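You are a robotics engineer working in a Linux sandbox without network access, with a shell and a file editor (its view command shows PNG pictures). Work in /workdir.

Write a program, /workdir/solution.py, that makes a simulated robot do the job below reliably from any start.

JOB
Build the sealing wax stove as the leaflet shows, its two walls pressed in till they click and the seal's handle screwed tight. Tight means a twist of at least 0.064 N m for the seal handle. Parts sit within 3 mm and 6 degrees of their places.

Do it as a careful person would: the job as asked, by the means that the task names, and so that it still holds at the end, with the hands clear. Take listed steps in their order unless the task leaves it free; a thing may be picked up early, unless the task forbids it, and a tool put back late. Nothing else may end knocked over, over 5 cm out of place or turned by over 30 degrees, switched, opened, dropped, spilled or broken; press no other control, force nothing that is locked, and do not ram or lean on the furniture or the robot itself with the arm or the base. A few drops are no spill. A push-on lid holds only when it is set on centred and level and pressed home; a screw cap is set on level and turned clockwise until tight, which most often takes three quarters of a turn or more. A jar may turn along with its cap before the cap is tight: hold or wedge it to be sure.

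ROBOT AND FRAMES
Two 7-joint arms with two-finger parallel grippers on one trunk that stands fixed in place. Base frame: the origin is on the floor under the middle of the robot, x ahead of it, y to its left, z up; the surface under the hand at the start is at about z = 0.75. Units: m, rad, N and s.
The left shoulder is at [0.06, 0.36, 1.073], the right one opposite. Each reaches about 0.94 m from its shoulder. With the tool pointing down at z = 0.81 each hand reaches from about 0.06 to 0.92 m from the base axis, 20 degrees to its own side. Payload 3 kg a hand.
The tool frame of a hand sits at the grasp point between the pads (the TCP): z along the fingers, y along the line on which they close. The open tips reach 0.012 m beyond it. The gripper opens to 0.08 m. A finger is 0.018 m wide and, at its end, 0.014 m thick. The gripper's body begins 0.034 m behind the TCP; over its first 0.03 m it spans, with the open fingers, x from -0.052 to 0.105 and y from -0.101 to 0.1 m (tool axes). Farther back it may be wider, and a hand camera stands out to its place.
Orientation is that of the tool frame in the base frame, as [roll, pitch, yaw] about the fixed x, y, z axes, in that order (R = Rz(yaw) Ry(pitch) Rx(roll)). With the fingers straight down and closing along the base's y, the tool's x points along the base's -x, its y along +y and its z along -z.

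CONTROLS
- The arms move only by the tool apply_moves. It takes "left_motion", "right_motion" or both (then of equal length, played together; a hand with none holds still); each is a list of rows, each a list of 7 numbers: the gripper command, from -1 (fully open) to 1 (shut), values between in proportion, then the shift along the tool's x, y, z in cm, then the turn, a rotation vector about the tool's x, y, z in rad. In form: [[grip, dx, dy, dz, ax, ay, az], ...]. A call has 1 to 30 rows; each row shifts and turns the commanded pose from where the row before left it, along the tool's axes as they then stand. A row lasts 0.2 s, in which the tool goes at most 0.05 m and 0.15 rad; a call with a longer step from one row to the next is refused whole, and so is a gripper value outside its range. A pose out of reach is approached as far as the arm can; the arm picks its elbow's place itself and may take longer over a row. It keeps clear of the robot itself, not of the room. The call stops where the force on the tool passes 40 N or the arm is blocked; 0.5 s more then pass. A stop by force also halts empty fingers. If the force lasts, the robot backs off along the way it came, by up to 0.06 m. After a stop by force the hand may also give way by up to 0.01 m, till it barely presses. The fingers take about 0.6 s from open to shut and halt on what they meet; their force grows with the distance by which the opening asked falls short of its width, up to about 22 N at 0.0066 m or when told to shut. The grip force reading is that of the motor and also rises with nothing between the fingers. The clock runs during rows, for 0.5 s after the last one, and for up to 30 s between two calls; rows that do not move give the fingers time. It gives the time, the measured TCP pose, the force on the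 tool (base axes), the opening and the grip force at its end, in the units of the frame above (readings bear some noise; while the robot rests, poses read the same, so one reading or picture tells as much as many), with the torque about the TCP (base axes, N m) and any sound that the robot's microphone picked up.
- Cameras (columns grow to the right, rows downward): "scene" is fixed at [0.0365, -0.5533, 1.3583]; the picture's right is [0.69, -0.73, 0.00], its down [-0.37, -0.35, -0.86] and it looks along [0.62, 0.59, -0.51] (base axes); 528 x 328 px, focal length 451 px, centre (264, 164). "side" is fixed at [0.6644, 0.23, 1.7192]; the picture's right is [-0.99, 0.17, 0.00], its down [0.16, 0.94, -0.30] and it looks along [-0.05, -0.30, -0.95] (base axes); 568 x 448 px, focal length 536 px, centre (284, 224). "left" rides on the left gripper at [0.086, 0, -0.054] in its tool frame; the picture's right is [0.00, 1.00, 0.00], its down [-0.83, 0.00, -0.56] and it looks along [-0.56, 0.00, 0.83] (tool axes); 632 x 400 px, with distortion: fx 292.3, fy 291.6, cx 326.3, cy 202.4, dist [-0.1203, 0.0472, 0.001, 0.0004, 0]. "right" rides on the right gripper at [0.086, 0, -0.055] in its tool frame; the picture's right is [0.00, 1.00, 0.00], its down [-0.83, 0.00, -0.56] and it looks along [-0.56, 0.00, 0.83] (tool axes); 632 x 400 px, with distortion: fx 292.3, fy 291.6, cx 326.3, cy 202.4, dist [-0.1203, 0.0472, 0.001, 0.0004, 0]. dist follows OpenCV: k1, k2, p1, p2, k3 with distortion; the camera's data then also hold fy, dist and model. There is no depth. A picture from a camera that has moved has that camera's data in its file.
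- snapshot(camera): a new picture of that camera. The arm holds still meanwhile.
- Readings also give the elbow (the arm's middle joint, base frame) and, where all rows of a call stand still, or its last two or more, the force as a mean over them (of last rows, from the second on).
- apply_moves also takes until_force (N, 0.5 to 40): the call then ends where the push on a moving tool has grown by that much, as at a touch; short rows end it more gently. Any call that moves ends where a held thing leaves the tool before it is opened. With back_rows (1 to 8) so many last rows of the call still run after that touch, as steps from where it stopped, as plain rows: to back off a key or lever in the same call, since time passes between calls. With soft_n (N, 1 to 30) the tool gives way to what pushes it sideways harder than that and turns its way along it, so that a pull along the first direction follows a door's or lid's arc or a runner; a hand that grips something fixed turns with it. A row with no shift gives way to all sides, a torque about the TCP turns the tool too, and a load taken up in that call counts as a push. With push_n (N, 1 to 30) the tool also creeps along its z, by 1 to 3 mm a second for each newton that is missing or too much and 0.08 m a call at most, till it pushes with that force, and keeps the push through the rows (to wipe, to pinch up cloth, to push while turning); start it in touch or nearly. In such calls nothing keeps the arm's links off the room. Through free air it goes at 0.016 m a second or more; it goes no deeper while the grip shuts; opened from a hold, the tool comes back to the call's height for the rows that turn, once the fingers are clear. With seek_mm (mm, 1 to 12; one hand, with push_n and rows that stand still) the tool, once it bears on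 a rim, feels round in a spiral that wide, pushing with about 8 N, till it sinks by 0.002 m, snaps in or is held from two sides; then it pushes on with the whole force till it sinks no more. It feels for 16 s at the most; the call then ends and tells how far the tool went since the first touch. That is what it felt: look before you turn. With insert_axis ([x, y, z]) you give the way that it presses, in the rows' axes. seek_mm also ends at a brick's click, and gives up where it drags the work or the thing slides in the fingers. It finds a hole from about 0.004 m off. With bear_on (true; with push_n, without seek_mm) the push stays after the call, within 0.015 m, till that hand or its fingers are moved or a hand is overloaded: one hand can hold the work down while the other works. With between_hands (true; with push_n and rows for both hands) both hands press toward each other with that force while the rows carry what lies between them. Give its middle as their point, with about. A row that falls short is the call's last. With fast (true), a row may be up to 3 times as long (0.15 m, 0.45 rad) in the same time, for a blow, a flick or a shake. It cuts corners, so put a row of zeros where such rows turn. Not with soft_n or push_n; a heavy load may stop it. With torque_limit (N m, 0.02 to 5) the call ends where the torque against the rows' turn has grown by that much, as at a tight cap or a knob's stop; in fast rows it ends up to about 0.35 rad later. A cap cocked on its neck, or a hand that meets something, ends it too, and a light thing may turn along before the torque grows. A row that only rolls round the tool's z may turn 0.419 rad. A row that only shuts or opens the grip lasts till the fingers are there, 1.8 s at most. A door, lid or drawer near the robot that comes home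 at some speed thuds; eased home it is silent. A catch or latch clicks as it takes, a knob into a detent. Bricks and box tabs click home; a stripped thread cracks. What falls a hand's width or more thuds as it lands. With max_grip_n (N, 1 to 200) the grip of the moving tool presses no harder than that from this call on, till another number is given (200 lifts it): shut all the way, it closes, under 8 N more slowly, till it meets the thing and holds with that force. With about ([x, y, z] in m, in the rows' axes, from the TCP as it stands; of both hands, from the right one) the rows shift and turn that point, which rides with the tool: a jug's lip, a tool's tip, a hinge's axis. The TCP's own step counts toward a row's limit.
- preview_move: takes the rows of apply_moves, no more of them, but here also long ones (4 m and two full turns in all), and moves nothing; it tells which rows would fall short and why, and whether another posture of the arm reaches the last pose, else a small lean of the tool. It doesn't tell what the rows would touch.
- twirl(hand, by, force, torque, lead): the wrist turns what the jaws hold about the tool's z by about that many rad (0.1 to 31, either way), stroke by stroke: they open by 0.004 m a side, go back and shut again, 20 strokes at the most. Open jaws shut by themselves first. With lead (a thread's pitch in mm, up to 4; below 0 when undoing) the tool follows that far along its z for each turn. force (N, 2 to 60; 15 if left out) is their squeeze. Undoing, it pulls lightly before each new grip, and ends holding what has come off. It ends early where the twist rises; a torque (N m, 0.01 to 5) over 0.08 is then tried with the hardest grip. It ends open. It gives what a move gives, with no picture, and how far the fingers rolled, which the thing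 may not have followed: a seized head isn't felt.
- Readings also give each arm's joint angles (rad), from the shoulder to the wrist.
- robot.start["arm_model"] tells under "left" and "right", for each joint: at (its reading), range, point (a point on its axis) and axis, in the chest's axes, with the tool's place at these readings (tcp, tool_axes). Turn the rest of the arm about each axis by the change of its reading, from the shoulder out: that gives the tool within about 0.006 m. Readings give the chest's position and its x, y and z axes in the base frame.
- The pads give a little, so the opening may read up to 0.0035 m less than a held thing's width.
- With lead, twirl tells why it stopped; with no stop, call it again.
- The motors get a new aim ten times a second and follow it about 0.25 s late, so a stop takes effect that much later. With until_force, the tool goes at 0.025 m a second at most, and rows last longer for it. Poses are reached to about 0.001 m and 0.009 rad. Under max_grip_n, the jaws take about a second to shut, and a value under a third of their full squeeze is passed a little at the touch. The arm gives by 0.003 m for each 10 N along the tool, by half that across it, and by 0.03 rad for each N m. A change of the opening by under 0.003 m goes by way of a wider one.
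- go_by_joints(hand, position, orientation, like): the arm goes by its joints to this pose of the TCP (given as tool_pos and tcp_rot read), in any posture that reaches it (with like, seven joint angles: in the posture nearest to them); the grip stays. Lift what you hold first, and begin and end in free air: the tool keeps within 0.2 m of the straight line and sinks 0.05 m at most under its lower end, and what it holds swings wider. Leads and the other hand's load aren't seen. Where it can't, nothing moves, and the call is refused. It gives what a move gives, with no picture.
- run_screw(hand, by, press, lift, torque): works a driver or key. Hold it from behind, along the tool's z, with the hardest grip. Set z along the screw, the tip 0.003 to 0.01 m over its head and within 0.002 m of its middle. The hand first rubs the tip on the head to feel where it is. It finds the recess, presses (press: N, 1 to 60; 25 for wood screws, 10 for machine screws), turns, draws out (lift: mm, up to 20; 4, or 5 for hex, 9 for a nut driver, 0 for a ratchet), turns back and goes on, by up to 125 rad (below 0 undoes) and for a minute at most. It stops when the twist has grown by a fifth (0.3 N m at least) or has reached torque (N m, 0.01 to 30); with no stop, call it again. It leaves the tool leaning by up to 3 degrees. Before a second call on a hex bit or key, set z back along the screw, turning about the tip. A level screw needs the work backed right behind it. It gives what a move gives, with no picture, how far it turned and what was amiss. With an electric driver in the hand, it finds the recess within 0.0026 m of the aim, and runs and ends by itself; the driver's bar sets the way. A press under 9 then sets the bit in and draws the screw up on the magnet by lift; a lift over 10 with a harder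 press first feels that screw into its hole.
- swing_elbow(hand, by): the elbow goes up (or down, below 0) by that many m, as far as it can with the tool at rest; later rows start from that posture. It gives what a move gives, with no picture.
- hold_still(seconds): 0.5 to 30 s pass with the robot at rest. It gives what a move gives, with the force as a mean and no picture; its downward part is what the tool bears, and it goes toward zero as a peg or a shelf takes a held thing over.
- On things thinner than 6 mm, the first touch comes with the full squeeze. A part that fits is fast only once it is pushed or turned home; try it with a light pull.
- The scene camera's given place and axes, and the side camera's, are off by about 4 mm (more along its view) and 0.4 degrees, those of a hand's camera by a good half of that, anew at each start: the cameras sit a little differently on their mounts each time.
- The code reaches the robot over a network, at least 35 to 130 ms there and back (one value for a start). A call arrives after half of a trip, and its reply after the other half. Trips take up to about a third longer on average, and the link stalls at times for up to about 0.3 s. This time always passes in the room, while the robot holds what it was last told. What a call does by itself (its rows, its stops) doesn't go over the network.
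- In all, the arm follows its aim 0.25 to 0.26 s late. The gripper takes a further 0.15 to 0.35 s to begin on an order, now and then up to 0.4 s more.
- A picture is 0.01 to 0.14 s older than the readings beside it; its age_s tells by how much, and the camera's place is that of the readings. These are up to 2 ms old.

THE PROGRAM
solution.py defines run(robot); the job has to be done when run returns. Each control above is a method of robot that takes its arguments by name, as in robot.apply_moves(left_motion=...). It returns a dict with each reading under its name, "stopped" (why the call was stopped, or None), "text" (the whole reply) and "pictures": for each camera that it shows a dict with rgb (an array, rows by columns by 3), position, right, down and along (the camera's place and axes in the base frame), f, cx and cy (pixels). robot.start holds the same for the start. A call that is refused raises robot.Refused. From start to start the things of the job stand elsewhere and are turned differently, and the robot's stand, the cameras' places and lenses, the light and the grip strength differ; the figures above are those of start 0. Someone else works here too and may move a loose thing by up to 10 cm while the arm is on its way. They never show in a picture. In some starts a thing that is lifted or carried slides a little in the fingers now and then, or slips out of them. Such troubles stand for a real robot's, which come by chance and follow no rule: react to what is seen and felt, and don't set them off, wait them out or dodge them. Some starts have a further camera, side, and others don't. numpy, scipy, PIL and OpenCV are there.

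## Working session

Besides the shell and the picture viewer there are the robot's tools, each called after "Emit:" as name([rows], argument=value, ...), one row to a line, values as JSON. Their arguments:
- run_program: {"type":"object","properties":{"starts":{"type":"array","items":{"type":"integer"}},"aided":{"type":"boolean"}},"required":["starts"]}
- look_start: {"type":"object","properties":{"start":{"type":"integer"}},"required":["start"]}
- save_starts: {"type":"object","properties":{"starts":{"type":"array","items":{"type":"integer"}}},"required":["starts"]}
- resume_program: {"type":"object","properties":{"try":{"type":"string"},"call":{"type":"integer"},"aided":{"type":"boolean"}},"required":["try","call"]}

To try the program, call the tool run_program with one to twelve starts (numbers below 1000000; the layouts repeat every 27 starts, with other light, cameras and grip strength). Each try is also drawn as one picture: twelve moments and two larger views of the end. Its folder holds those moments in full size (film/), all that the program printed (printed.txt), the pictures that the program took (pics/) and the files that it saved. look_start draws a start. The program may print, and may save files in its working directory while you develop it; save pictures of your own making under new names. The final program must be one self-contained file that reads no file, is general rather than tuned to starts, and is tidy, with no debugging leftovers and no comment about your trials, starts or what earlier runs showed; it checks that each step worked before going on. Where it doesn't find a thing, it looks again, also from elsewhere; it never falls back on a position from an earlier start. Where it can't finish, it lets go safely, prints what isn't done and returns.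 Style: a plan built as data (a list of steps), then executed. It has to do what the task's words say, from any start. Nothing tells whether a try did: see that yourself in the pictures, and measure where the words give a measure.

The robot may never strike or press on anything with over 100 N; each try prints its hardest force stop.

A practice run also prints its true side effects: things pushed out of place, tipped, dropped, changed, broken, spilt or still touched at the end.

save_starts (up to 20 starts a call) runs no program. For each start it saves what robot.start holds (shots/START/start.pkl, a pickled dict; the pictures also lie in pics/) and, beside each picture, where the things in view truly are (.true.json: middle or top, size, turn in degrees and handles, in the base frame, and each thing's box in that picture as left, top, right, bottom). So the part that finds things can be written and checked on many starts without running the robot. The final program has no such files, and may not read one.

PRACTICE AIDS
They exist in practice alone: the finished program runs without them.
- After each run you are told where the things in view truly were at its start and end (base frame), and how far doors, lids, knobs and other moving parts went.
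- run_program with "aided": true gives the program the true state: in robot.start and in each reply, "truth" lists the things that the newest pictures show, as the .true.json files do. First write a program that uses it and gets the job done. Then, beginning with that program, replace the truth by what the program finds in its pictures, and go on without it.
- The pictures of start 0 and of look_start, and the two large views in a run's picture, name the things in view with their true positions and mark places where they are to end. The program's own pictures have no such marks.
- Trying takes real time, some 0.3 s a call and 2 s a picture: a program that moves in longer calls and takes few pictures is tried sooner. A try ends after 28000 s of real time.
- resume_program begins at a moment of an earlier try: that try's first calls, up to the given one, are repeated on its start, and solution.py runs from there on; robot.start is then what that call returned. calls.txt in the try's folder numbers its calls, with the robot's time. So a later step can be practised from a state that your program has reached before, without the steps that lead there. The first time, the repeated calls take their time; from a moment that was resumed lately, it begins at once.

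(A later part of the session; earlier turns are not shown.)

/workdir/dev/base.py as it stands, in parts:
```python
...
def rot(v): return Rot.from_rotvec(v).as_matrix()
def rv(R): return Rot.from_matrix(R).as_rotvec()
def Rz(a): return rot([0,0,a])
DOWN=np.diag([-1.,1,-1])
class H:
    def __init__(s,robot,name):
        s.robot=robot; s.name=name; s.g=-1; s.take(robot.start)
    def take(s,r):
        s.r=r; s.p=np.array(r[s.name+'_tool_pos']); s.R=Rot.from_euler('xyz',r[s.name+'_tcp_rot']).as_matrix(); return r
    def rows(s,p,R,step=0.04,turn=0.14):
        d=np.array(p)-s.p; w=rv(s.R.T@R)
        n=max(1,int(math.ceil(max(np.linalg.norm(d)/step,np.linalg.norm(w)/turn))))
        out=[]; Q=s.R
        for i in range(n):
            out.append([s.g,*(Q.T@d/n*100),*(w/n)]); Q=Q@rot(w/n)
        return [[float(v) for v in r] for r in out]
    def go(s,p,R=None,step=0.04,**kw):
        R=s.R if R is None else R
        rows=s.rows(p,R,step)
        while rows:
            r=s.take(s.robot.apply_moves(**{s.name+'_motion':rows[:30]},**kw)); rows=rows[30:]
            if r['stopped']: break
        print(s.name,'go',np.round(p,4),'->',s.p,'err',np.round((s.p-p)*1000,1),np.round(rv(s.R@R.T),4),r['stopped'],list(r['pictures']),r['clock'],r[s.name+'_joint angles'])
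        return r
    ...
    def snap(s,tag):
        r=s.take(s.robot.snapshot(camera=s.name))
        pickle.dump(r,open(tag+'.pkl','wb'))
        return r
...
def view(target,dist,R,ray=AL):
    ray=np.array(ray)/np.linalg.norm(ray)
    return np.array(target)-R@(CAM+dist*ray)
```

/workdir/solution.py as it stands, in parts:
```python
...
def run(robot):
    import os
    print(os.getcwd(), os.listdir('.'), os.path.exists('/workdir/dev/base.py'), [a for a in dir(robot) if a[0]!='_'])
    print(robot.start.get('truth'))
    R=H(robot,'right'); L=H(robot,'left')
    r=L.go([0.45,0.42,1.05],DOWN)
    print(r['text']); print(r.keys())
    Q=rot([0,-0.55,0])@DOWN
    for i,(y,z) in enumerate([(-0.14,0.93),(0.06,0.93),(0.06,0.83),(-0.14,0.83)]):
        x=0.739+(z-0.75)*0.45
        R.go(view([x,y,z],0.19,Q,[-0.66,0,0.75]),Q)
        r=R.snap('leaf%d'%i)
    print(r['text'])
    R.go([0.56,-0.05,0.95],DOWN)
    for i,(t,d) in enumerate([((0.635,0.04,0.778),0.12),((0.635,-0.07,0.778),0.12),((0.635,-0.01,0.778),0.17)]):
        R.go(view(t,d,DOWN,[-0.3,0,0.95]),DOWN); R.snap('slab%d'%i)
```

```bash
cd /workdir; head -c 600 runs/003_start7/printed.txt; ls runs/003_start7; cat runs/003_start7/calls.txt
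python3 - <<'E'
import re
for f in ('dev/base.py','solution.py'):
    s=open(f).read()
    s=s.replace("r=s.take(s.robot.snapshot(camera=s.name))\n","r=s.robot.snapshot(camera=s.name); r['tool']=(s.p,s.R); r['last']={k:v for k,v in s.r.items() if k!='pictures'}\n")
    s=s.replace("    print(robot.start.get('truth'))\n","")
    open(f,'w').write(s)
E
```

```text
/workdir/runs/003_start7 ['.link', 'solution.py', 'printed.txt', 'pics'] True ['Refused', 'start']
[{'name': 'stone slab', 'centre': [0.635, -0.009, 0.769], 'size': [0.196, 0.1, 0.02], 'yaw': -90.0, 'tilt': 0, 'foot_top_z': [0.759, 0.778]}, {'name': 'tea light', 'centre': [0.486, 0.056, 0.764], 'size': [0.038, 0.038, 0.016], 'yaw': -52.0, 'tilt': 21, 'foot_top_z': [0.747, 0.781]}, {'name': 'hob plate', 'centre': [0.551, 0.196, 0.769], 'size': [0.096, 0.05, 0.004], 'yaw': -90.0, 'tilt': 0, 'foot_top_z': [0.767, 0.771]}, {'name': 'melting pan', 'centre': [0.575, -0.225, 0.769], 'size': [0.041, 0calls.txt
film
film.png
pics
printed.txt
solution.py
1 1.6 s apply_moves
2 3.6 s apply_moves
3 3.6 s snapshot
```

Emit:
run_program(starts=[7], aided=true)

```text
start 7: the program ran to its end; ended at 16 s after 16 calls; force stops 0; side effects: none; picture: runs/004_start7/film.png
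truly, at the start (base frame, m): stone slab middle [0.635, -0.009, 0.769], turned -90.0 degrees; tea light middle [0.486, 0.056, 0.764], turned -52.0 degrees; hob plate middle [0.551, 0.196, 0.769], turned -90.0 degrees; melting pan middle [0.575, -0.225, 0.769], turned -89.0 degrees; wax bead pot middle [0.679, -0.158, 0.773], turned -116.0 degrees; six-sided seal head middle [0.471, -0.264, 0.761], turned -103.0 degrees; side wall middle [0.662, 0.225, 0.788], turned -90.0 degrees; side wall middle [0.661, 0.165, 0.788], turned -90.0 degrees; seal handle middle [0.519, -0.039, 0.79], turned 18.0 degrees; blue project board middle [0.605, -0.009, 0.759], turned -90.0 degrees; index card middle [0.79, 0.24, 0.751], turned -87.0 degrees; wax stove leaflet middle [0.835, -0.04, 0.883], turned -90.0 degrees
truly, at the end (base frame, m): stone slab middle [0.635, -0.009, 0.769], turned -90.0 degrees; tea light middle [0.486, 0.056, 0.764], turned -52.0 degrees; hob plate middle [0.551, 0.196, 0.769], turned -90.0 degrees; melting pan middle [0.575, -0.225, 0.769], turned -89.0 degrees; wax bead pot middle [0.679, -0.158, 0.773], turned -116.0 degrees; six-sided seal head middle [0.471, -0.264, 0.761], turned -103.0 degrees; side wall middle [0.662, 0.225, 0.788], turned -90.0 degrees; side wall middle [0.661, 0.165, 0.788], turned -90.0 degrees; seal handle middle [0.519, -0.039, 0.79], turned 18.0 degrees; blue project board middle [0.605, -0.009, 0.759], turned -90.0 degrees; wax stove leaflet middle [0.835, -0.04, 0.883], turned -90.0 degrees; index card middle [0.79, 0.24, 0.751], turned -87.0 degrees; cardboard offcut middle [0.98, -0.16, 0.752], turned -60.0 degrees; index card middle [0.91, 0.24, 0.751], turned -90.0 degrees
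truly, parts that move: print key slides from 0 (shut) to 2 (open) mm: -0 at the start, -0 to -0 on the way, -0 at the end
t_force: [0.1, 0.1, 0.7]
left_torque: [0.02, 0.02, 0.02]
left_gripper_width: 0.0802
left_gripper_force: 0.0
left_joint angles: [-0.03, -0.452, -0.115, 2.588, -0.056, 1.002, -0.105]
left_elbow: [-0.0047, 0.3694, 1.3902]
right_tool_pos: [0.5615, -0.2542, 1.04]
right_tcp_rot: [3.142, 0.0, -3.141]
right_force: [0.5, -0.3, 0.0]
right_torque: [-0.01, 0.02, 0.0]
right_gripper_width: 0.0801
right_gripper_force: 0.1
right_joint angles: [0.119, -0.07, 0.089, 2.236, 0.007, 0.976, 0.202]
right_elbow: [0.1183, -0.3445, 1.3945]
left joints allow a turn about the tool's z of: [4.363, -3.142]
chest position: [0.0003, -0.0, 1.0728]
chest axes: [[1.0, 0.0, -0.0001], [0.0, 1.0, 0.0001], [0.0001, -0.0001, 1.0]]
dict_keys(['stopped', 'text', 'clock', 'left_tool_pos', 'left_tcp_rot', 'left_force', 'left_torque', 'left_gripper_width', 'left_gripper_force', 'left_joint angles', 'left_elbow', 'right_tool_pos', 'right_tcp_rot', 'right_force', 'right_torque', 'right_gripper_width', 'right_gripper_force', 'right_joint angles', 'right_elbow', "left joints allow a turn about the tool's z of", 'chest position', 'chest axes', 'truth', 'pictures'])
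right go [ 0.74   -0.14    0.9849] -> [ 0.7371 -0.1396  0.9827] err [-2.9  0.4 -2.2] [-0.0014  0.002   0.0028] None [] 3.5 [0.316, 0.414, -0.014, 1.915, -0.494, 0.323, 0.733]
right go [0.74   0.06   0.9849] -> [0.7445 0.0573 0.989 ] err [ 4.5 -2.7  4.1] [-0.0014 -0.003  -0.0094] None [] 5.1 [0.592, 0.684, -0.017, 1.428, -0.51, 0.62, 0.948]
right go [0.695  0.06   0.8849] -> [0.6929 0.0636 0.8827] err [-2.1  3.6 -2.2] [ 0.0056 -0.002   0.005 ] None [] 6.3 [0.695, 0.733, -0.117, 1.63, -0.632, 0.389, 1.162]
right go [ 0.695  -0.14    0.8849] -> [ 0.696  -0.1399  0.8868] err [1.  0.1 1.9] [0.0031 0.002  0.0013] None [] 8.2 [0.473, 0.513, -0.204, 2.04, -0.71, 0.096, 1.011]
taken
right go [ 0.56 -0.05  0.95] -> [ 0.5612 -0.0522  0.9481] err [ 1.2 -2.2 -1.9] [-0.0056 -0.      0.0016] None [] 10.5 [0.284, 0.278, 0.276, 2.051, -0.106, 0.831, 0.623]
right go [0.6849 0.04   0.8384] -> [0.685  0.0416 0.8392] err [0.1 1.6 0.8] [-0.0016  0.004  -0.0006] None [] 12.8 [0.421, 0.904, 0.209, 1.311, -0.201, 0.951, 0.67]
right go [ 0.6849 -0.07    0.8384] -> [ 0.6835 -0.072   0.8383] err [-1.4 -2.  -0.1] [ 0.0016 -0.002  -0.0006] None [] 14.0 [0.234, 0.726, 0.23, 1.644, -0.213, 0.794, 0.557]
right go [ 0.6698 -0.01    0.8861] -> [ 0.6712 -0.0082  0.8847] err [ 1.4  1.8 -1.4] [-0.0016 -0.002  -0.0016] None [] 15.8 [0.321, 0.705, 0.248, 1.546, -0.204, 0.915, 0.639]
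```

```bash
cd /workdir; ls runs/004_start7 runs/004_start7/pics; cat runs/004_start7/pics/*right.json | tail -c 400; python3 -c "
import pickle
from PIL import Image
W=Image.new('RGB',(632*2*3//2,400*2*3//2))
for i,(a,b) in enumerate([(1,0),(0,0),(0,1),(1,1)]):
    r=pickle.load(open(f'runs/004_start7/leaf{i}.pkl','rb'))
    W.paste(Image.fromarray(r['pictures']['right']['rgb']).rotate(180).resize((948,600),Image.LANCZOS),(a*948,b*600))
print(r.keys())
W.save('/tmp/a.png')
"
```

```text
runs/004_start7:
calls.txt
film
film.png
leaf0.pkl
leaf1.pkl
leaf2.pkl
leaf3.pkl
pics
printed.txt
slab0.pkl
slab1.pkl
slab2.pkl
solution.py

runs/004_start7/pics:
000_left.json
000_left.png
000_right.json
000_right.png
000_scene.json
000_scene.png
000_side.json
000_side.png
003_right.json
003_right.png
006_right.json
006_right.png
008_right.json
008_right.png
010_right.json
010_right.png
014_right.json
014_right.png
016_right.json
016_right.png
019_right.json
019_right.png
292.3, "cx": 326.3, "cy": 202.4, "fy": 291.6, "dist": [-0.1203, 0.0472, 0.001, 0.0004, 0], "model": "radial", "age_s": 0.014}{"position": [0.5861, -0.0079, 0.9383], "right": [0.0016, 1.0, -0.0009], "down": [0.8248, -0.0007, 0.5654], "along": [0.5654, -0.0017, -0.8248], "f": 292.3, "cx": 326.3, "cy": 202.4, "fy": 291.6, "dist": [-0.1203, 0.0472, 0.001, 0.0004, 0], "model": "radial", "age_s": 0.026}dict_keys(['stopped', 'text', 'taken', 'truth', 'pictures', 'tool', 'last'])
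```

View /tmp/a.png

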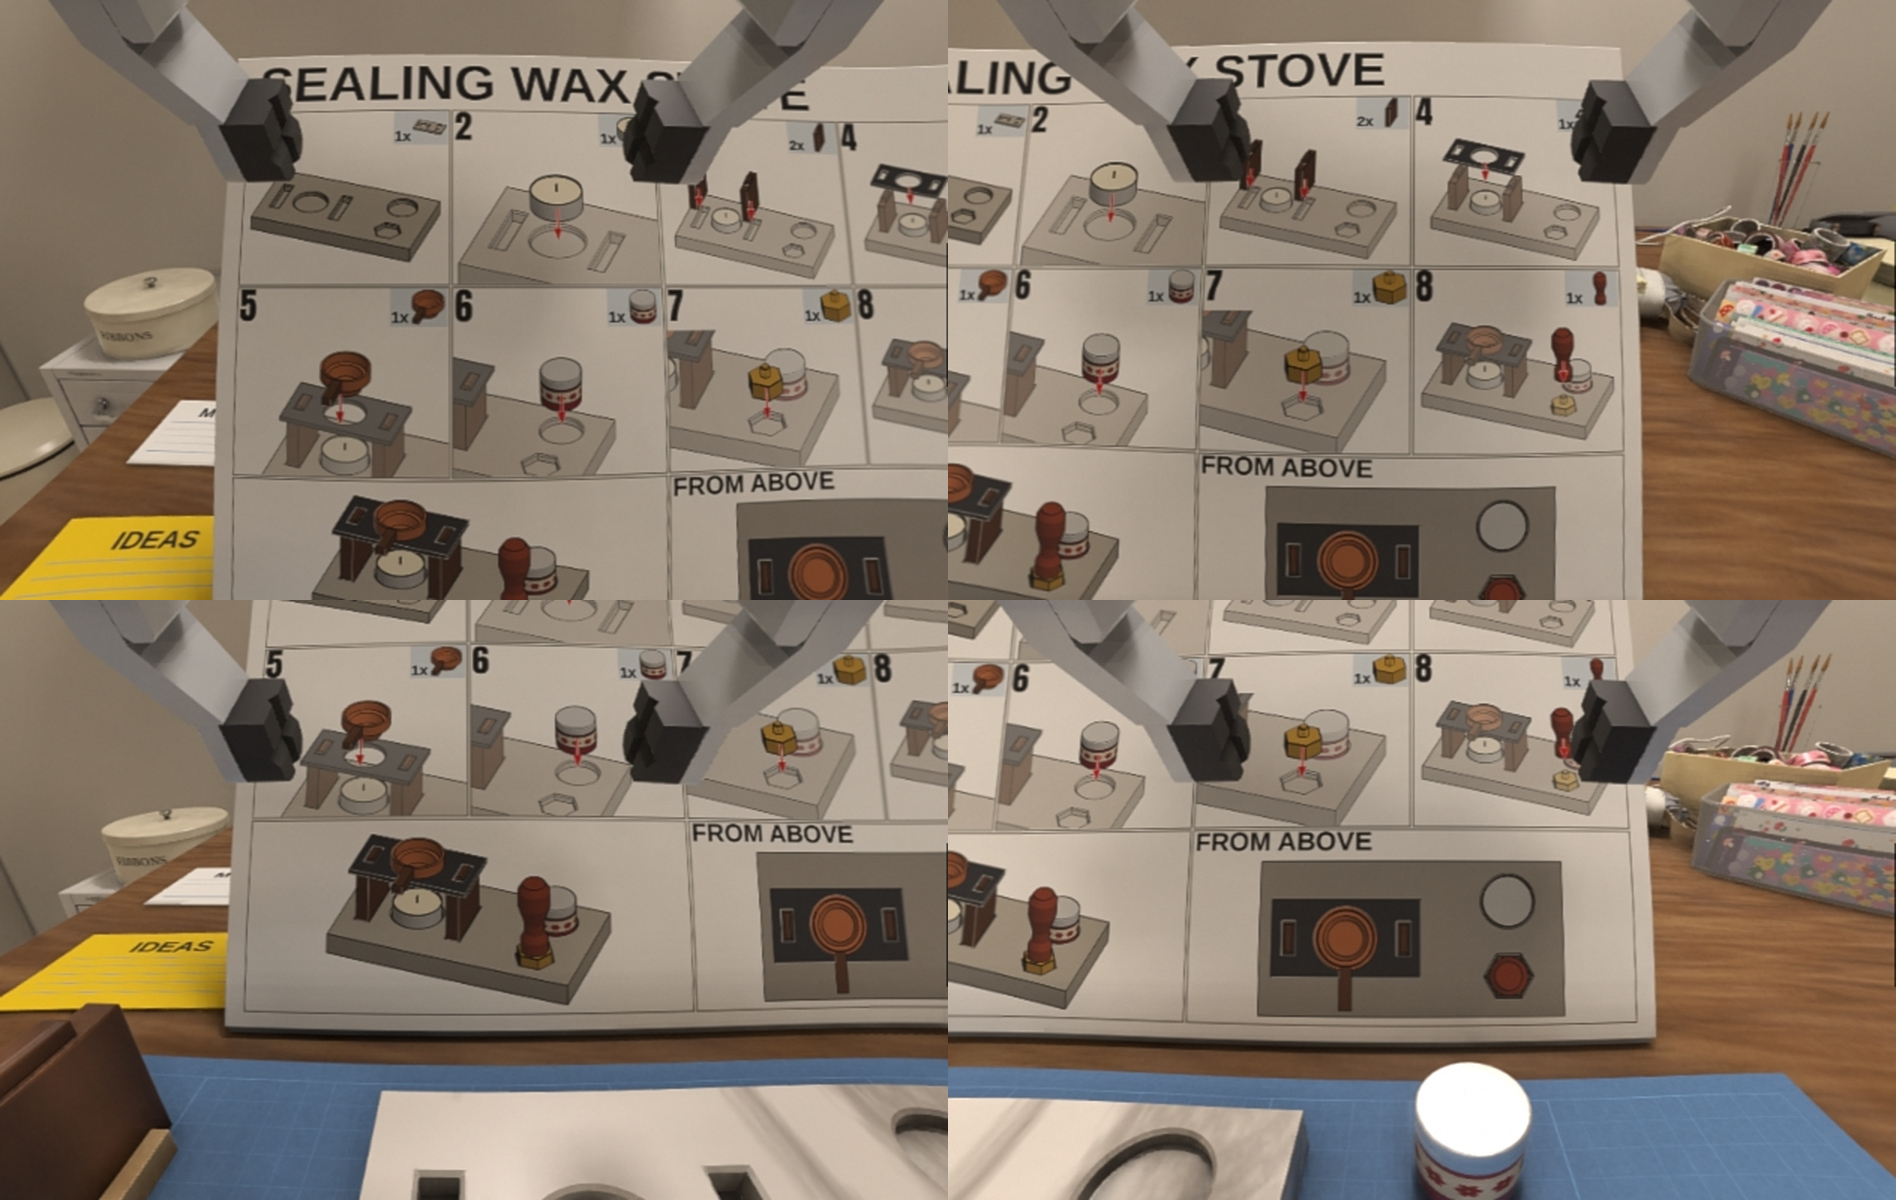

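```bash
cd /workdir; cat > dev/mont.py <<'E'
import sys,pickle
from PIL import Image, ImageDraw
def load(f):
    if f.endswith('.pkl'):
        r=pickle.load(open(f,'rb')); return Image.fromarray(list(r['pictures'].values())[0]['rgb'])
    return Image.open(f).convert('RGB')
def mont(files,cols=2,scale=1.5,out='/tmp/a.png',crop=None):
    ims=[load(f) for f in files]
    if crop: ims=[i.crop(crop) for i in ims]
    w=int(max(i.width for i in ims)*scale); h=int(max(i.height for i in ims)*scale)
    W=Image.new('RGB',(w*cols,h*((len(ims)+cols-1)//cols)))
    for k,(i,f) in enumerate(zip(ims,files)):
        i=i.resize((int(i.width*scale),int(i.height*scale)),Image.LANCZOS)
        ImageDraw.Draw(i).text((4,4),f.split('/')[-1],fill=(255,255,0),font_size=14)
        W.paste(i,(w*(k%cols),h*(k//cols)))
    W.save(out)
if __name__=='__main__':
    mont(sys.argv[3:],int(sys.argv[1]),float(sys.argv[2]))
E
python3 dev/mont.py 2 1.5 runs/004_start7/slab*.pkl runs/004_start7/film/$(ls runs/004_start7/film | tail -1); ls runs/004_start7/film
```

```text
00_0s.png
01_0s.png
02_5s.png
03_5s.png
04_5s.png
05_11s.png
06_11s.png
07_16s.png
08_16s.png
09_16s.png
10_16s.png
11_16s.png
```

View /tmp/a.png

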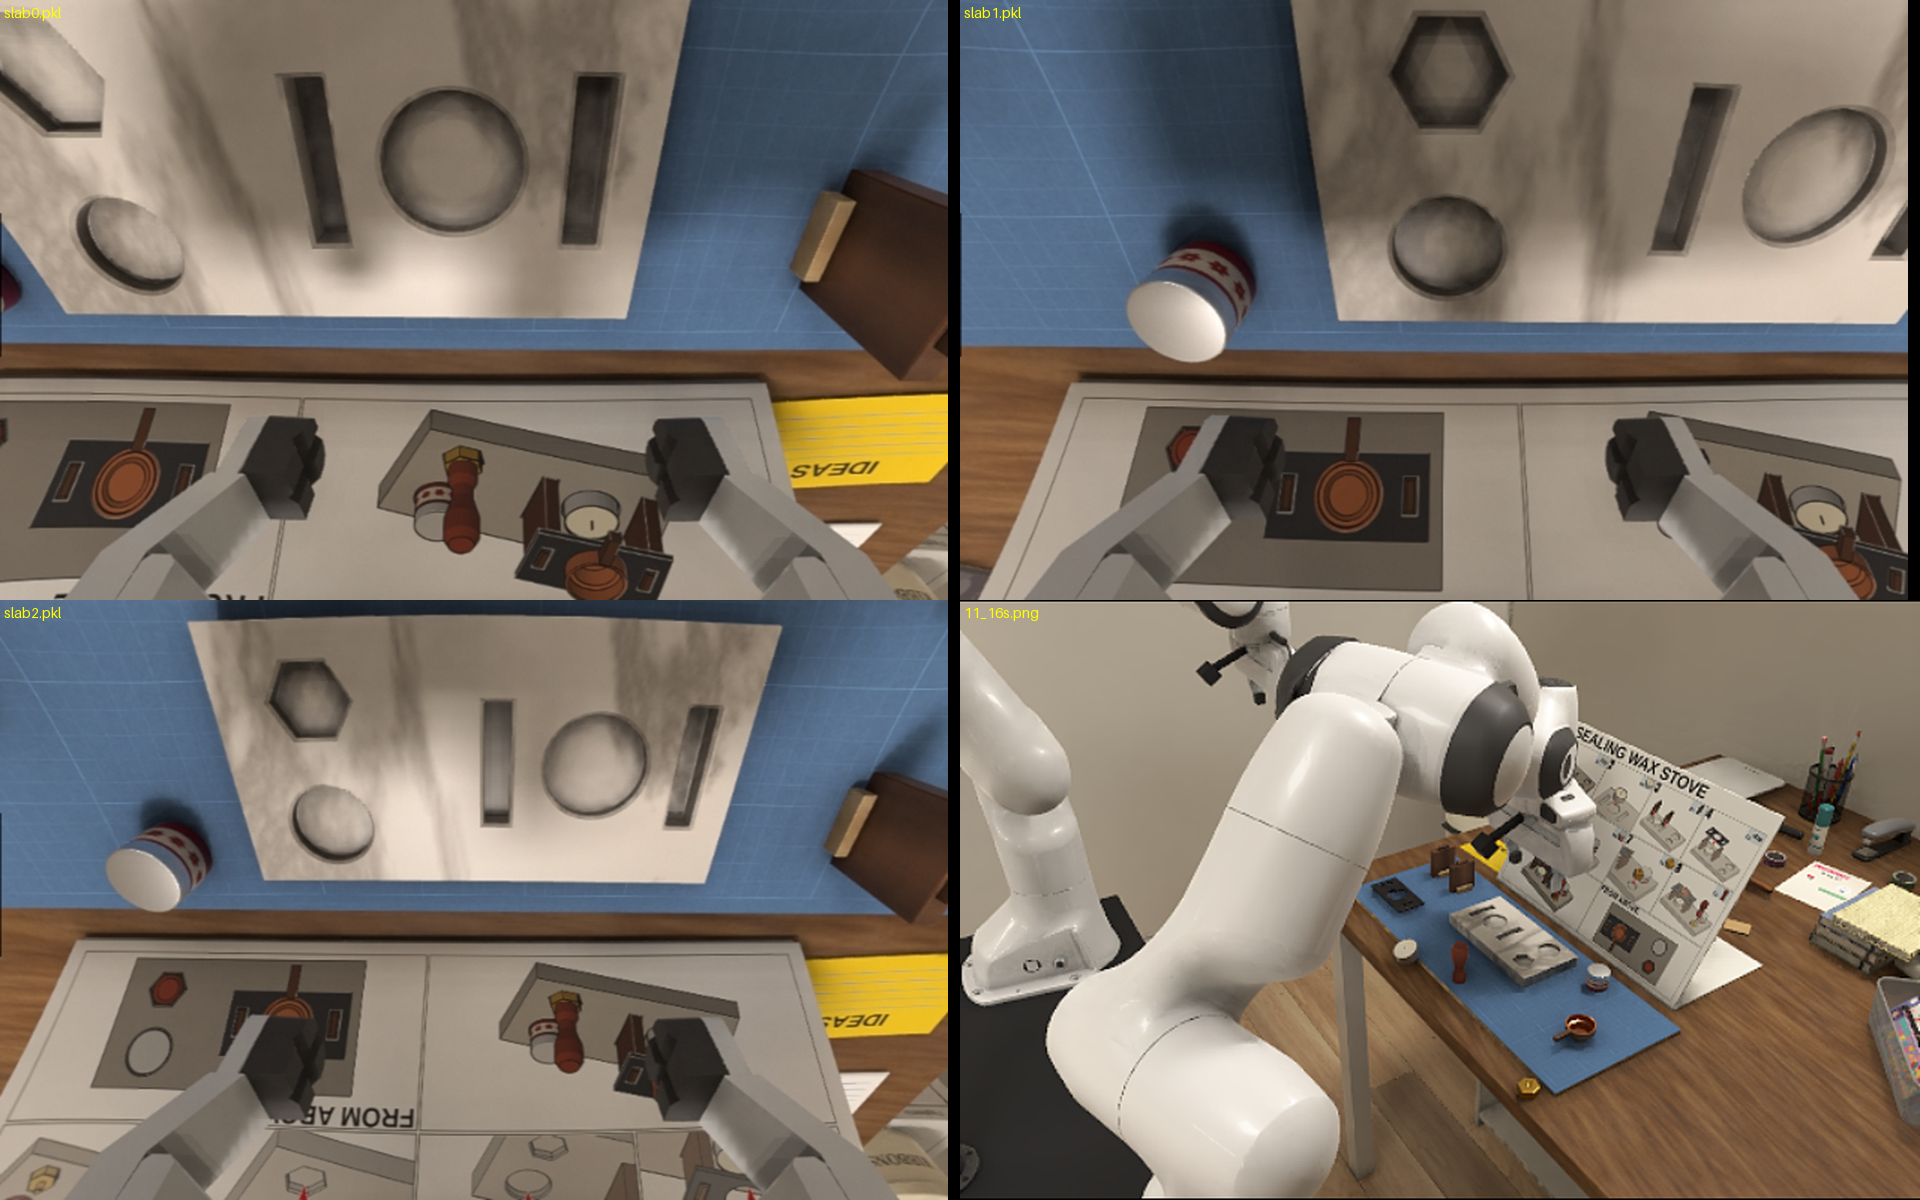

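View /workdir/runs/004_start7/film.png

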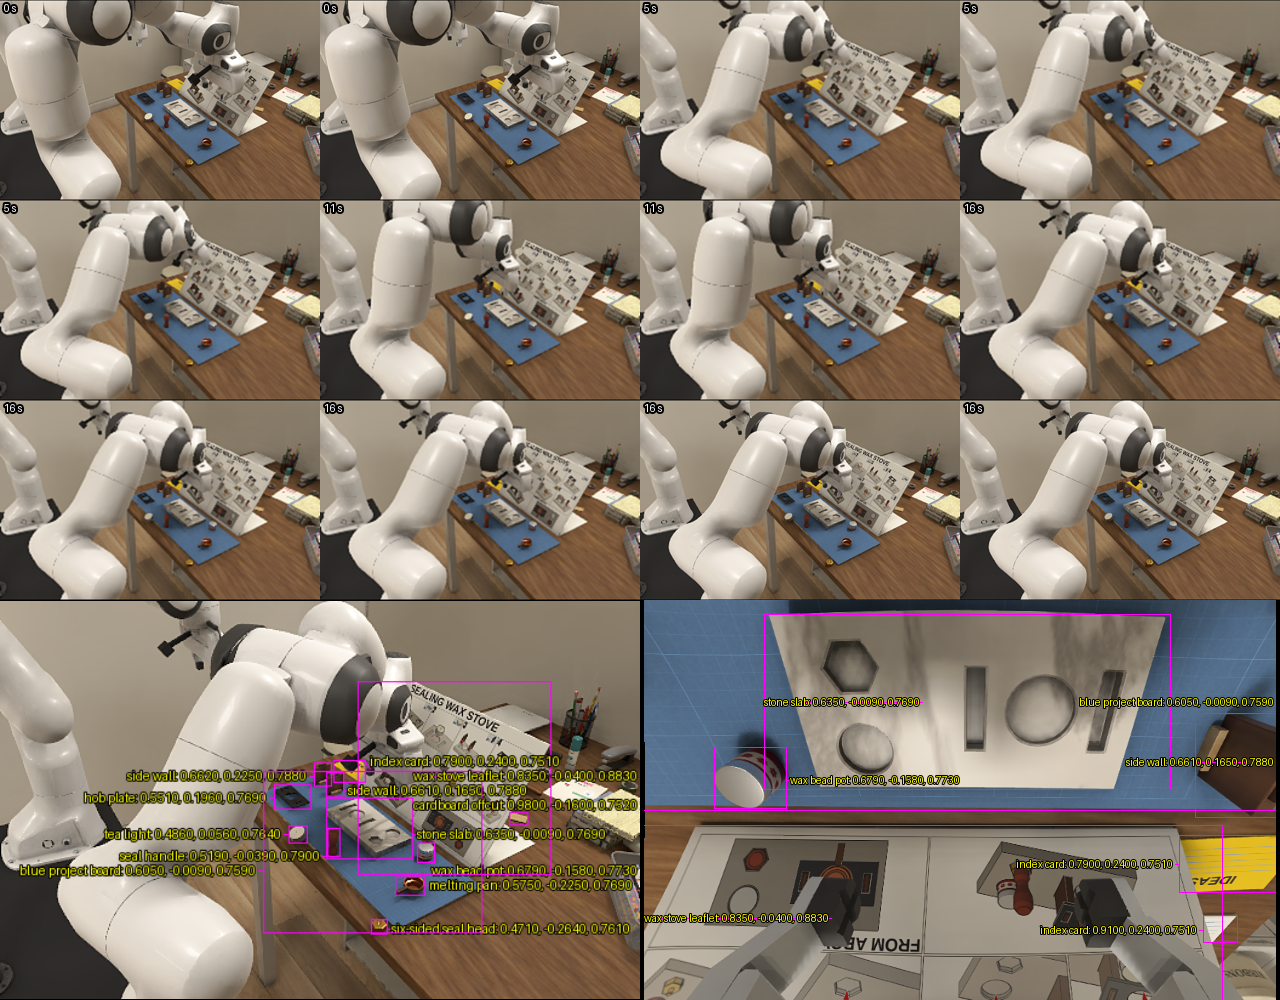

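```bash
cd /workdir
python3 - <<'E'
s=open('dev/base.py').read()
s=s.replace("s.g=-1; s.take(robot.start)","s.g=-1; s.take(robot.start); s.cp=s.p.copy(); s.cR=s.R.copy()")
s=s.replace("d=np.array(p)-s.p; w=rv(s.R.T@R)","d=np.array(p)-s.cp; w=rv(s.cR.T@R)")
s=s.replace("out=[]; Q=s.R","out=[]; Q=s.cR")
s=s.replace("""        rows=s.rows(p,R,step)
""","""        rows=s.rows(p,R,step)+[[s.g,0,0,0,0,0,0]]*still; s.cp=np.array(p,float); s.cR=R
""").replace("step=0.04,**kw):\n        R=s.R if","step=0.04,still=2,**kw):\n        R=s.cR if")
open('dev/base.py','w').write(s)
E
cat dev/base.py > solution.py; cat >> solution.py <<'E'
def run(robot):
    T={t['name']:t for t in robot.start['truth']}
    R=H(robot,'right'); L=H(robot,'left')
    def tour(h,name,c,views):
        for i,(yaw,pitch,d,ray) in enumerate(views):
            Q=Rz(yaw)@rot([0,-pitch,0])@DOWN
            p=view(c,d,Q,ray)
            if i==0:
                h.go([h.cp[0],h.cp[1],0.93]); h.go([p[0],p[1],0.93],Q)
            h.go(p,Q); h.snap('%s%d'%(name,i))
    top=[0,0,1]; mid=[-0.3,0,0.95]
    std=[(0,0,0.11,mid),(0,-0.3,0.12,mid),(0.8,0,0.11,mid),(-0.8,0,0.11,mid),(0,0.75,0.12,mid)]
    # the other hand
    L.go([0.5,0.08,1.0],Rz(0)@DOWN)
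    Q=Rz(1.57)@rot([0,-1.0,0])@DOWN
    R.go([0.5,-0.2,1.05]); R.go(view([0.47,0.08,1.05],0.26,Q,[-0.5,0,0.87]),Q); R.snap('hand0')
    L.go([0.5,0.08,1.0],Rz(1.57)@DOWN); R.snap('hand1')
    L.go([0.5,0.08,1.0],Rz(-1.57)@DOWN); R.snap('hand2')
    R.go([0.5,-0.3,1.0],DOWN)
    L.go([0.5,0.08,1.0],DOWN)
    tour(L,'head',[0.481,0.038,0.768],std)
    tour(L,'hob',[0.501,0.139,0.769],[(0,0,0.13,mid),(0,-0.3,0.13,mid),(0.8,0,0.13,mid),(0,0.75,0.13,mid)])
    tour(L,'wall',[0.611,0.137,0.79],[(0,0,0.13,mid),(0,-0.3,0.13,mid),(-0.8,0.3,0.14,mid),(-1.4,0.7,0.14,mid)])
    L.go([0.5,0.35,1.0],DOWN)
    tour(R,'light',[0.489,-0.125,0.768],std)
    tour(R,'pot',[0.556,-0.202,0.773],std)
    tour(R,'pan',[0.614,-0.421,0.76],std+[(0.9,0.75,0.12,mid)])
    tour(R,'handle',[0.427,-0.318,0.781],[(0,0,0.13,mid),(0,-0.3,0.14,mid),(0.8,0,0.13,mid),(0,0.9,0.12,mid)])
    R.go([R.cp[0],R.cp[1],0.95]);
    tour(R,'slab',[0.584,-0.066,0.778],[(0,0,0.19,mid),(0,-0.3,0.19,mid),(0.9,0,0.19,mid),(1.57,0,0.19,mid),(-0.9,0,0.19,mid),(-1.57,0,0.19,mid),(0,0.4,0.19,mid)])
E
```

```text
(no output)
```

Emit:
run_program(starts=[25], aided=true)

```text
start 25: the program ran to its end; ended at 161 s after 108 calls; force stops 0; side effects: none; picture: runs/005_start25/film.png
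truly, at the start (base frame, m): stone slab middle [0.584, -0.066, 0.769], turned -91.0 degrees; tea light middle [0.489, -0.125, 0.767], turned -175.0 degrees; hob plate middle [0.501, 0.139, 0.769], turned -91.0 degrees; melting pan middle [0.614, -0.421, 0.76], turned -127.0 degrees; wax bead pot middle [0.556, -0.202, 0.773], turned 62.0 degrees; six-sided seal head middle [0.481, 0.038, 0.77], turned 116.0 degrees; side wall middle [0.612, 0.168, 0.788], turned -91.0 degrees; side wall middle [0.611, 0.108, 0.788], turned -91.0 degrees; seal handle middle [0.427, -0.318, 0.781], turned -164.0 degrees; blue project board middle [0.554, -0.066, 0.759], turned -91.0 degrees; index card middle [0.74, 0.19, 0.751], turned -87.0 degrees; wax stove leaflet middle [0.785, -0.09, 0.883], turned -90.0 degrees; index card middle [0.86, 0.19, 0.751], turned -90.0 degrees
truly, at the end (base frame, m): stone slab middle [0.584, -0.066, 0.769], turned -91.0 degrees; tea light middle [0.489, -0.125, 0.767], turned -175.0 degrees; hob plate middle [0.501, 0.139, 0.769], turned -91.0 degrees; melting pan middle [0.614, -0.421, 0.76], turned -127.0 degrees; wax bead pot middle [0.556, -0.202, 0.773], turned 62.0 degrees; six-sided seal head middle [0.481, 0.038, 0.77], turned 116.0 degrees; side wall middle [0.612, 0.168, 0.788], turned -91.0 degrees; side wall middle [0.611, 0.108, 0.788], turned -91.0 degrees; seal handle middle [0.427, -0.318, 0.781], turned -164.0 degrees; blue project board middle [0.554, -0.066, 0.759], turned -91.0 degrees; wax stove leaflet middle [0.785, -0.09, 0.883], turned -90.0 degrees; index card middle [0.74, 0.19, 0.751], turned -87.0 degrees; index card middle [0.86, 0.19, 0.751], turned -90.0 degrees
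truly, parts that move: print key slides from 0 (shut) to 2 (open) mm: -0 at the start, -0 to -0 on the way, -0 at the end; printer power switch slides from 0 (shut) to 12 (open) mm: 0 at the start, 0 to 0 on the way, 0 at the end; wax warmer switch slides from 0 (shut) to 12 (open) mm: 0 at the start, 0 to 0 on the way, 0 at the end
 1.358, -0.749]
right go [ 0.4739 -0.318   0.851 ] -> [ 0.4749 -0.3188  0.8502] err [ 1.  -0.8 -0.8] [ 0.0004 -0.002  -0.0016] None [] 128.7 [1.716, 1.236, -1.482, 2.548, 1.45, 1.244, -0.796]
right go [ 0.4924 -0.318   0.844 ] -> [ 0.4932 -0.319   0.8436] err [ 0.8 -1.  -0.4] [ 0.0034 -0.002   0.0065] None [] 130.5 [1.485, 1.225, -1.436, 2.297, 1.187, 1.468, -0.721]
right go [ 0.4596 -0.2844  0.851 ] -> [ 0.4601 -0.2847  0.8503] err [ 0.5 -0.3 -0.7] [ 0.0003 -0.0025  0.0026] None [] 133.1 [1.824, 1.143, -1.478, 2.581, 1.41, 1.162, -1.508]
right go [ 0.4107 -0.318   0.8576] -> [ 0.4182 -0.3133  0.8559] err [ 7.5  4.7 -1.7] [-0.0564  0.1298  0.1153] None [] 135.8 [2.173, 1.141, -1.286, 2.936, 2.635, 0.714, -1.459]
right go [ 0.4107 -0.318   0.95  ] -> [ 0.4303 -0.3081  0.9472] err [19.6  9.9 -2.8] [-0.0525  0.1262  0.1159] None [] 137.6 [2.361, 1.103, -1.684, 2.976, 2.183, 0.642, -1.276]
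right go [ 0.4107 -0.318   0.93  ] -> [ 0.4278 -0.3097  0.9275] err [17.1  8.3 -2.5] [-0.0525  0.1261  0.1169] None [] 138.8 [2.323, 1.108, -1.6, 2.972, 2.288, 0.658, -1.325]
right go [ 0.6128 -0.066   0.93  ] -> [ 0.5968 -0.0365  0.8898] err [-16.   29.5 -40.2] [-0.0507  0.1285  0.1123] None [] 141.7 [1.494, 1.056, -1.237, 1.719, 1.011, 1.333, -0.136]
right go [ 0.6128 -0.066   0.9052] -> [ 0.5936 -0.0387  0.8656] err [-19.2  27.3 -39.6] [-0.0507  0.1285  0.1123] None [] 143.0 [1.489, 1.073, -1.201, 1.74, 1.031, 1.29, -0.148]
right go [ 0.6491 -0.066   0.891 ] -> [ 0.6278 -0.0352  0.8464] err [-21.3  30.8 -44.6] [-0.0516  0.1287  0.1128] None [] 145.0 [1.11, 1.183, -1.04, 1.25, 0.942, 1.67, -0.035]
right go [ 0.6019 -0.0435  0.9052] -> [ 0.5804 -0.0167  0.8655] err [-21.5  26.8 -39.7] [-0.0548  0.1293  0.116 ] None [] 147.7 [1.475, 0.969, -1.098, 1.747, 0.92, 1.21, -0.963]
right go [ 0.584  -0.0372  0.9052] -> [ 0.5622 -0.0128  0.8675] err [-21.8  24.4 -37.7] [-0.0506  0.1299  0.1146] None [] 149.9 [1.477, 0.862, -1.028, 1.813, 0.827, 1.136, -1.583]
right go [ 0.6019 -0.0885  0.9052] -> [ 0.586  -0.0618  0.8672] err [-15.9  26.7 -38. ] [-0.0531  0.1303  0.1163] None [] 154.7 [1.545, 1.134, -1.29, 1.808, 1.108, 1.339, 0.675]
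right go [ 0.584  -0.0948  0.9052] -> [ 0.5688 -0.0703  0.8699] err [-15.2  24.5 -35.3] [-0.052   0.1338  0.1142] None [] 157.0 [1.616, 1.19, -1.363, 1.878, 1.175, 1.389, 1.3]
right go [ 0.561  -0.066   0.9064] -> [ 0.5426 -0.0439  0.8731] err [-18.4  22.1 -33.3] [-0.0497  0.1281  0.1161] None [] 160.6 [1.895, 1.079, -1.304, 2.166, 1.309, 0.826, -0.278]
```

```bash
cd /workdir; cut -c1-230 runs/005_start25/printed.txt | awk '{ $3="";$4="";$5=""; print}' | sed 's/.*err/err/' | head -60; python3 dev/mont.py 3 1.0 runs/005_start25/hand?.pkl
```

```text
err [ 1.1 -0.5 0. ] [-0.0006 0. -0.0006] None [] 2.1 [0.386, 0.012, 0.18, 2.25, -0.003, 0.88, 0.567]
err [-0.8 -0.1 0. ] [0. 0. 0.] None [] 3.3 [0.227, -0.216, 0.117, 2.368, 0.03, 0.988, 0.326]
err [-0.2 -0.1 0.3] [-0. -0.0009 -0.0027] None [] 7.0 [0.897, -0.347, -0.504, 2.492, 1.101, 0.848, -1.915]
err [0.3 0.1 0.3] [-0. 0.0016 0.0026] None [] 13.3 [2.054, 0.66, -1.613, 2.203, 0.754, 1.11, 1.607]
err [-0.3 -0.6 0.2] [ 0. -0.0006 0.0014] None [] 19.1 [1.89, 0.037, -1.326, 2.253, 0.045, 0.881, -1.033]
err [ 0.1 -0.4 -0.6] [-0.0016 -0. 0.0056] None [] 22.9 [0.099, -0.213, 0.037, 2.508, 0.009, 0.846, 0.124]
err [-0.2 -0.4 0.5] [-0.0004 -0. 0.0036] None [] 26.4 [2.08, 0.265, -1.55, 2.243, 0.335, 0.922, 0.33]
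err [ 0.2 -0.2 0.5] [-0.0004 -0. 0.0036] None [] 27.8 [1.773, 0.367, -1.213, 2.286, 0.494, 0.785, 0.223]
err [ 0.8 -0.2 -0.1] [-0.0004 -0. 0.0036] None [] 29.3 [1.597, 0.501, -1.051, 2.091, 0.576, 0.873, 0.213]
err [ 0.9 0.6 -0.6] [-0.0004 -0. 0.0036] None [] 31.0 [1.426, 0.709, -0.827, 2.073, 0.812, 0.719, 0.07]
err [-0.1 0.4 0.5] [ 0.0015 -0.003 -0.0011] None [] 32.8 [1.211, 0.792, -0.747, 1.824, 0.75, 1.117, 0.077]
err [-0. -0. 0.8] [-0.0025 -0.0026 0.0026] None [] 35.5 [1.552, 0.723, -0.963, 2.187, 0.946, 0.735, 0.733]
err [ 0.4 -0.2 0.7] [0.0033 0.0009 0.0004] None [] 39.1 [1.351, 0.642, -0.679, 2.054, 0.646, 0.67, -0.559]
err [ 0.3 -0.3 0.8] [ 0.0026 -0.001 0.0009] None [] 42.0 [1.548, 0.637, -0.529, 2.395, 1.206, -0.401, -0.08]
err [-0.5 -0.3 -0.1] [ 0.0026 -0.001 0.0009] None [] 43.9 [1.585, 0.449, -0.585, 2.241, 1.88, -0.433, -0.897]
err [-36.3 -49.6 -0.9] [-0.0013 -0.382 0.0013] None [] 45.5 [0.855, 0.41, -0.209, 1.883, 2.859, -0.571, -2.25]
err [ -2.6 -49.4 6. ] [-0.0032 -0.382 0.0009] None [] 47.1 [0.651, 0.609, 0.017, 1.808, 2.595, -0.476, -2.018]
err [-13.6 -49.9 19. ] [-0.0065 -0.586 0.0006] None [] 48.4 [0.602, 0.679, -0.009, 1.669, 2.866, -0.569, -2.332]
err [-16.9 -50.6 -2.2] [-0.0068 -0.5862 -0.0017] None [] 51.0 [1.363, 0.607, -0.688, 2.136, 2.655, -0.11, -1.021]
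err [-12.6 -47.2 -27.2] [-0.0539 -0.5114 0.0648] None [] 53.4 [2.313, 1.721, -1.038, 2.222, 2.855, -0.003, -0.75]
err [-23.4 -47. -85.8] [-0.0547 -0.5107 0.0663] None [] 54.5 [2.353, 1.681, -1.047, 2.281, 2.77, 0.0, -0.686]
err [-45.6 -33.1 -3. ] [-0.0551 -0.5106 0.0637] None [] 56.8 [1.726, 0.848, -1.23, 2.187, 1.326, 0.456, -0.307]
err [-12.4 -34.7 6.8] [-0.055 -0.5126 0.0636] None [] 58.2 [1.529, 0.962, -1.056, 2.04, 1.466, 0.424, -0.394]
err [ -5.8 -34.1 18.4] [-0.0491 -0.5168 0.0679] None [] 60.0 [1.365, 0.979, -1.077, 1.861, 1.173, 0.803, -0.206]
err [-15.9 -36.5 -11.5] [-0.0505 -0.5152 0.0676] None [] 62.9 [1.649, 0.942, -1.077, 2.121, 2.285, 0.377, -1.904]
err [-15.5 -38.5 -21.1] [-0.0539 -0.5145 0.0706] None [] 65.4 [1.614, 1.018, -1.23, 2.358, 2.456, 1.18, -2.669]
err [ -70.9 -44.3 -103.2] [-0.0527 -0.5156 0.065 ] None [] 68.8 [2.257, 0.288, -1.789, 2.766, 2.135, 0.068, -1.527]
err [ 0.1 -0.6 -0.8] [-0.0016 -0. 0.0056] None [] 70.2 [0.096, -0.072, 0.038, 2.571, 0.003, 0.644, 0.126]
err [-1.1 0.2 0.3] [-0.0016 -0. 0.0056] None [] 72.3 [0.264, 0.164, 0.192, 2.26, -0.049, 0.721, 0.483]
err [-1.4 -0.8 0.3] [-0.0016 -0. 0.0056] None [] 74.0 [0.291, 0.407, 0.15, 2.269, -0.133, 0.473, 0.543]
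err [-1.1 -0.1 0.7] [ 0.0015 -0.003 0.0031] None [] 75.8 [0.202, 0.543, 0.218, 2.007, 0.005, 0.874, 0.398]
err [-0.9 0.4 0.9] [ 0.004 -0.0016 0.0026] None [] 78.5 [0.206, 0.431, 0.302, 2.25, -0.264, 0.49, -0.087]
err [-0.5 -0.6 0.1] [-0.0025 -0.0003 0.0044] None [] 82.1 [0.419, 0.346, -0.017, 2.374, 0.009, 0.424, 1.192]
err [ 0.3 -0.4 0.6] [0.0041 0.005 0.0002] None [] 84.9 [1.845, 0.97, -1.279, 2.67, -0.599, -0.55, 1.62]
err [ 0.3 -1.1 -0.2] [0.0041 0.005 0.0002] None [] 86.8 [2.073, 0.649, -1.59, 2.724, -0.724, -0.304, 1.47]
err [-0.1 0.4 0.4] [0.0016 0.002 0.0036] None [] 89.1 [0.913, 0.314, -0.648, 2.121, 0.271, 0.785, 0.091]
err [-0.1 0. -0.6] [0.0016 0. 0.0036] None [] 90.8 [0.792, 0.534, -0.496, 2.121, 0.454, 0.59, -0.031]
err [-0.3 0.3 -0.2] [-0.0004 0.002 0.0057] None [] 92.7 [0.691, 0.688, -0.482, 1.817, 0.435, 1.047, -0.028]
err [-0.3 -0.2 0.2] [0.0004 0.0004 0.0026] None [] 95.3 [0.71, 0.487, -0.344, 2.143, 0.304, 0.555, -0.658]
err [-0.4 -0.1 -0.4] [-0.0011 0.004 0.0024] None [] 99.0 [0.929, 0.539, -0.674, 2.197, 0.606, 0.597, 0.606]
err [ 0.2 -0.2 -0.3] [0.0012 0. 0.0027] None [] 102.6 [1.829, 1.105, -1.187, 2.4, 2.351, 0.419, -1.152]
err [ 0.9 -1. -0.6] [0.0026 0.001 0.004 ] None [] 104.4 [1.923, 0.895, -1.353, 2.456, 2.065, 0.321, -1.061]
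err [ 1. -1.1 -0.3] [0.0006 0.003 0.0036] None [] 106.9 [0.984, 0.897, -1.286, 1.901, 0.965, 1.15, -0.686]
err [ 0. -0.9 0. ] [0.0006 0.002 0.0036] None [] 108.6 [0.874, 1.045, -1.082, 1.894, 1.143, 0.997, -0.761]
err [-0.6 -0.4 -0.7] [ 0.0015 -0.002 0.0011] None [] 110.5 [0.703, 1.147, -1.045, 1.581, 0.913, 1.337, -0.581]
err [ 0.2 -0. -0.2] [-0.0025 -0.0026 0.0026] None [] 113.1 [0.911, 0.915, -0.997, 1.977, 1.04, 0.876, -1.475]
err [ 0.9 0.1 -0.5] [0.0033 0.001 0.0024] None [] 116.8 [0.864, 1.087, -1.136, 1.927, 1.21, 1.037, -0.058]
err [ 1.3 0. -1.4] [0.0026 0.001 0.003 ] None [] 119.8 [1.197, 0.981, -1.169, 2.353, 2.393, 0.705, -1.716]
err [ 0.4 -0.1 -1.2] [ 0.0093 -0.0012 0.0021] None [] 122.4 [0.906, 1.009, -1.243, 2.255, 1.93, 1.449, -2.304]
err [ 0.8 0.1 -0.4] [0.0077 0. 0.0021] None [] 124.3 [1.042, 0.908, -1.464, 2.285, 1.77, 1.478, -2.189]
err [ 0.1 -0.8 -0.1] [-0.0016 -0.002 -0.0016] None [] 127.2 [1.785, 1.222, -1.712, 2.545, 1.258, 1.358, -0.749]
err [ 1. -0.8 -0.8] [ 0.0004 -0.002 -0.0016] None [] 128.7 [1.716, 1.236, -1.482, 2.548, 1.45, 1.244, -0.796]
err [ 0.8 -1. -0.4] [ 0.0034 -0.002 0.0065] None [] 130.5 [1.485, 1.225, -1.436, 2.297, 1.187, 1.468, -0.721]
err [ 0.5 -0.3 -0.7] [ 0.0003 -0.0025 0.0026] None [] 133.1 [1.824, 1.143, -1.478, 2.581, 1.41, 1.162, -1.508]
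err [ 7.5 4.7 -1.7] [-0.0564 0.1298 0.1153] None [] 135.8 [2.173, 1.141, -1.286, 2.936, 2.635, 0.714, -1.459]
err [19.6 9.9 -2.8] [-0.0525 0.1262 0.1159] None [] 137.6 [2.361, 1.103, -1.684, 2.976, 2.183, 0.642, -1.276]
err [17.1 8.3 -2.5] [-0.0525 0.1261 0.1169] None [] 138.8 [2.323, 1.108, -1.6, 2.972, 2.288, 0.658, -1.325]
err [-16. 29.5 -40.2] [-0.0507 0.1285 0.1123] None [] 141.7 [1.494, 1.056, -1.237, 1.719, 1.011, 1.333, -0.136]
err [-19.2 27.3 -39.6] [-0.0507 0.1285 0.1123] None [] 143.0 [1.489, 1.073, -1.201, 1.74, 1.031, 1.29, -0.148]
err [-21.3 30.8 -44.6] [-0.0516 0.1287 0.1128] None [] 145.0 [1.11, 1.183, -1.04, 1.25, 0.942, 1.67, -0.035]
```

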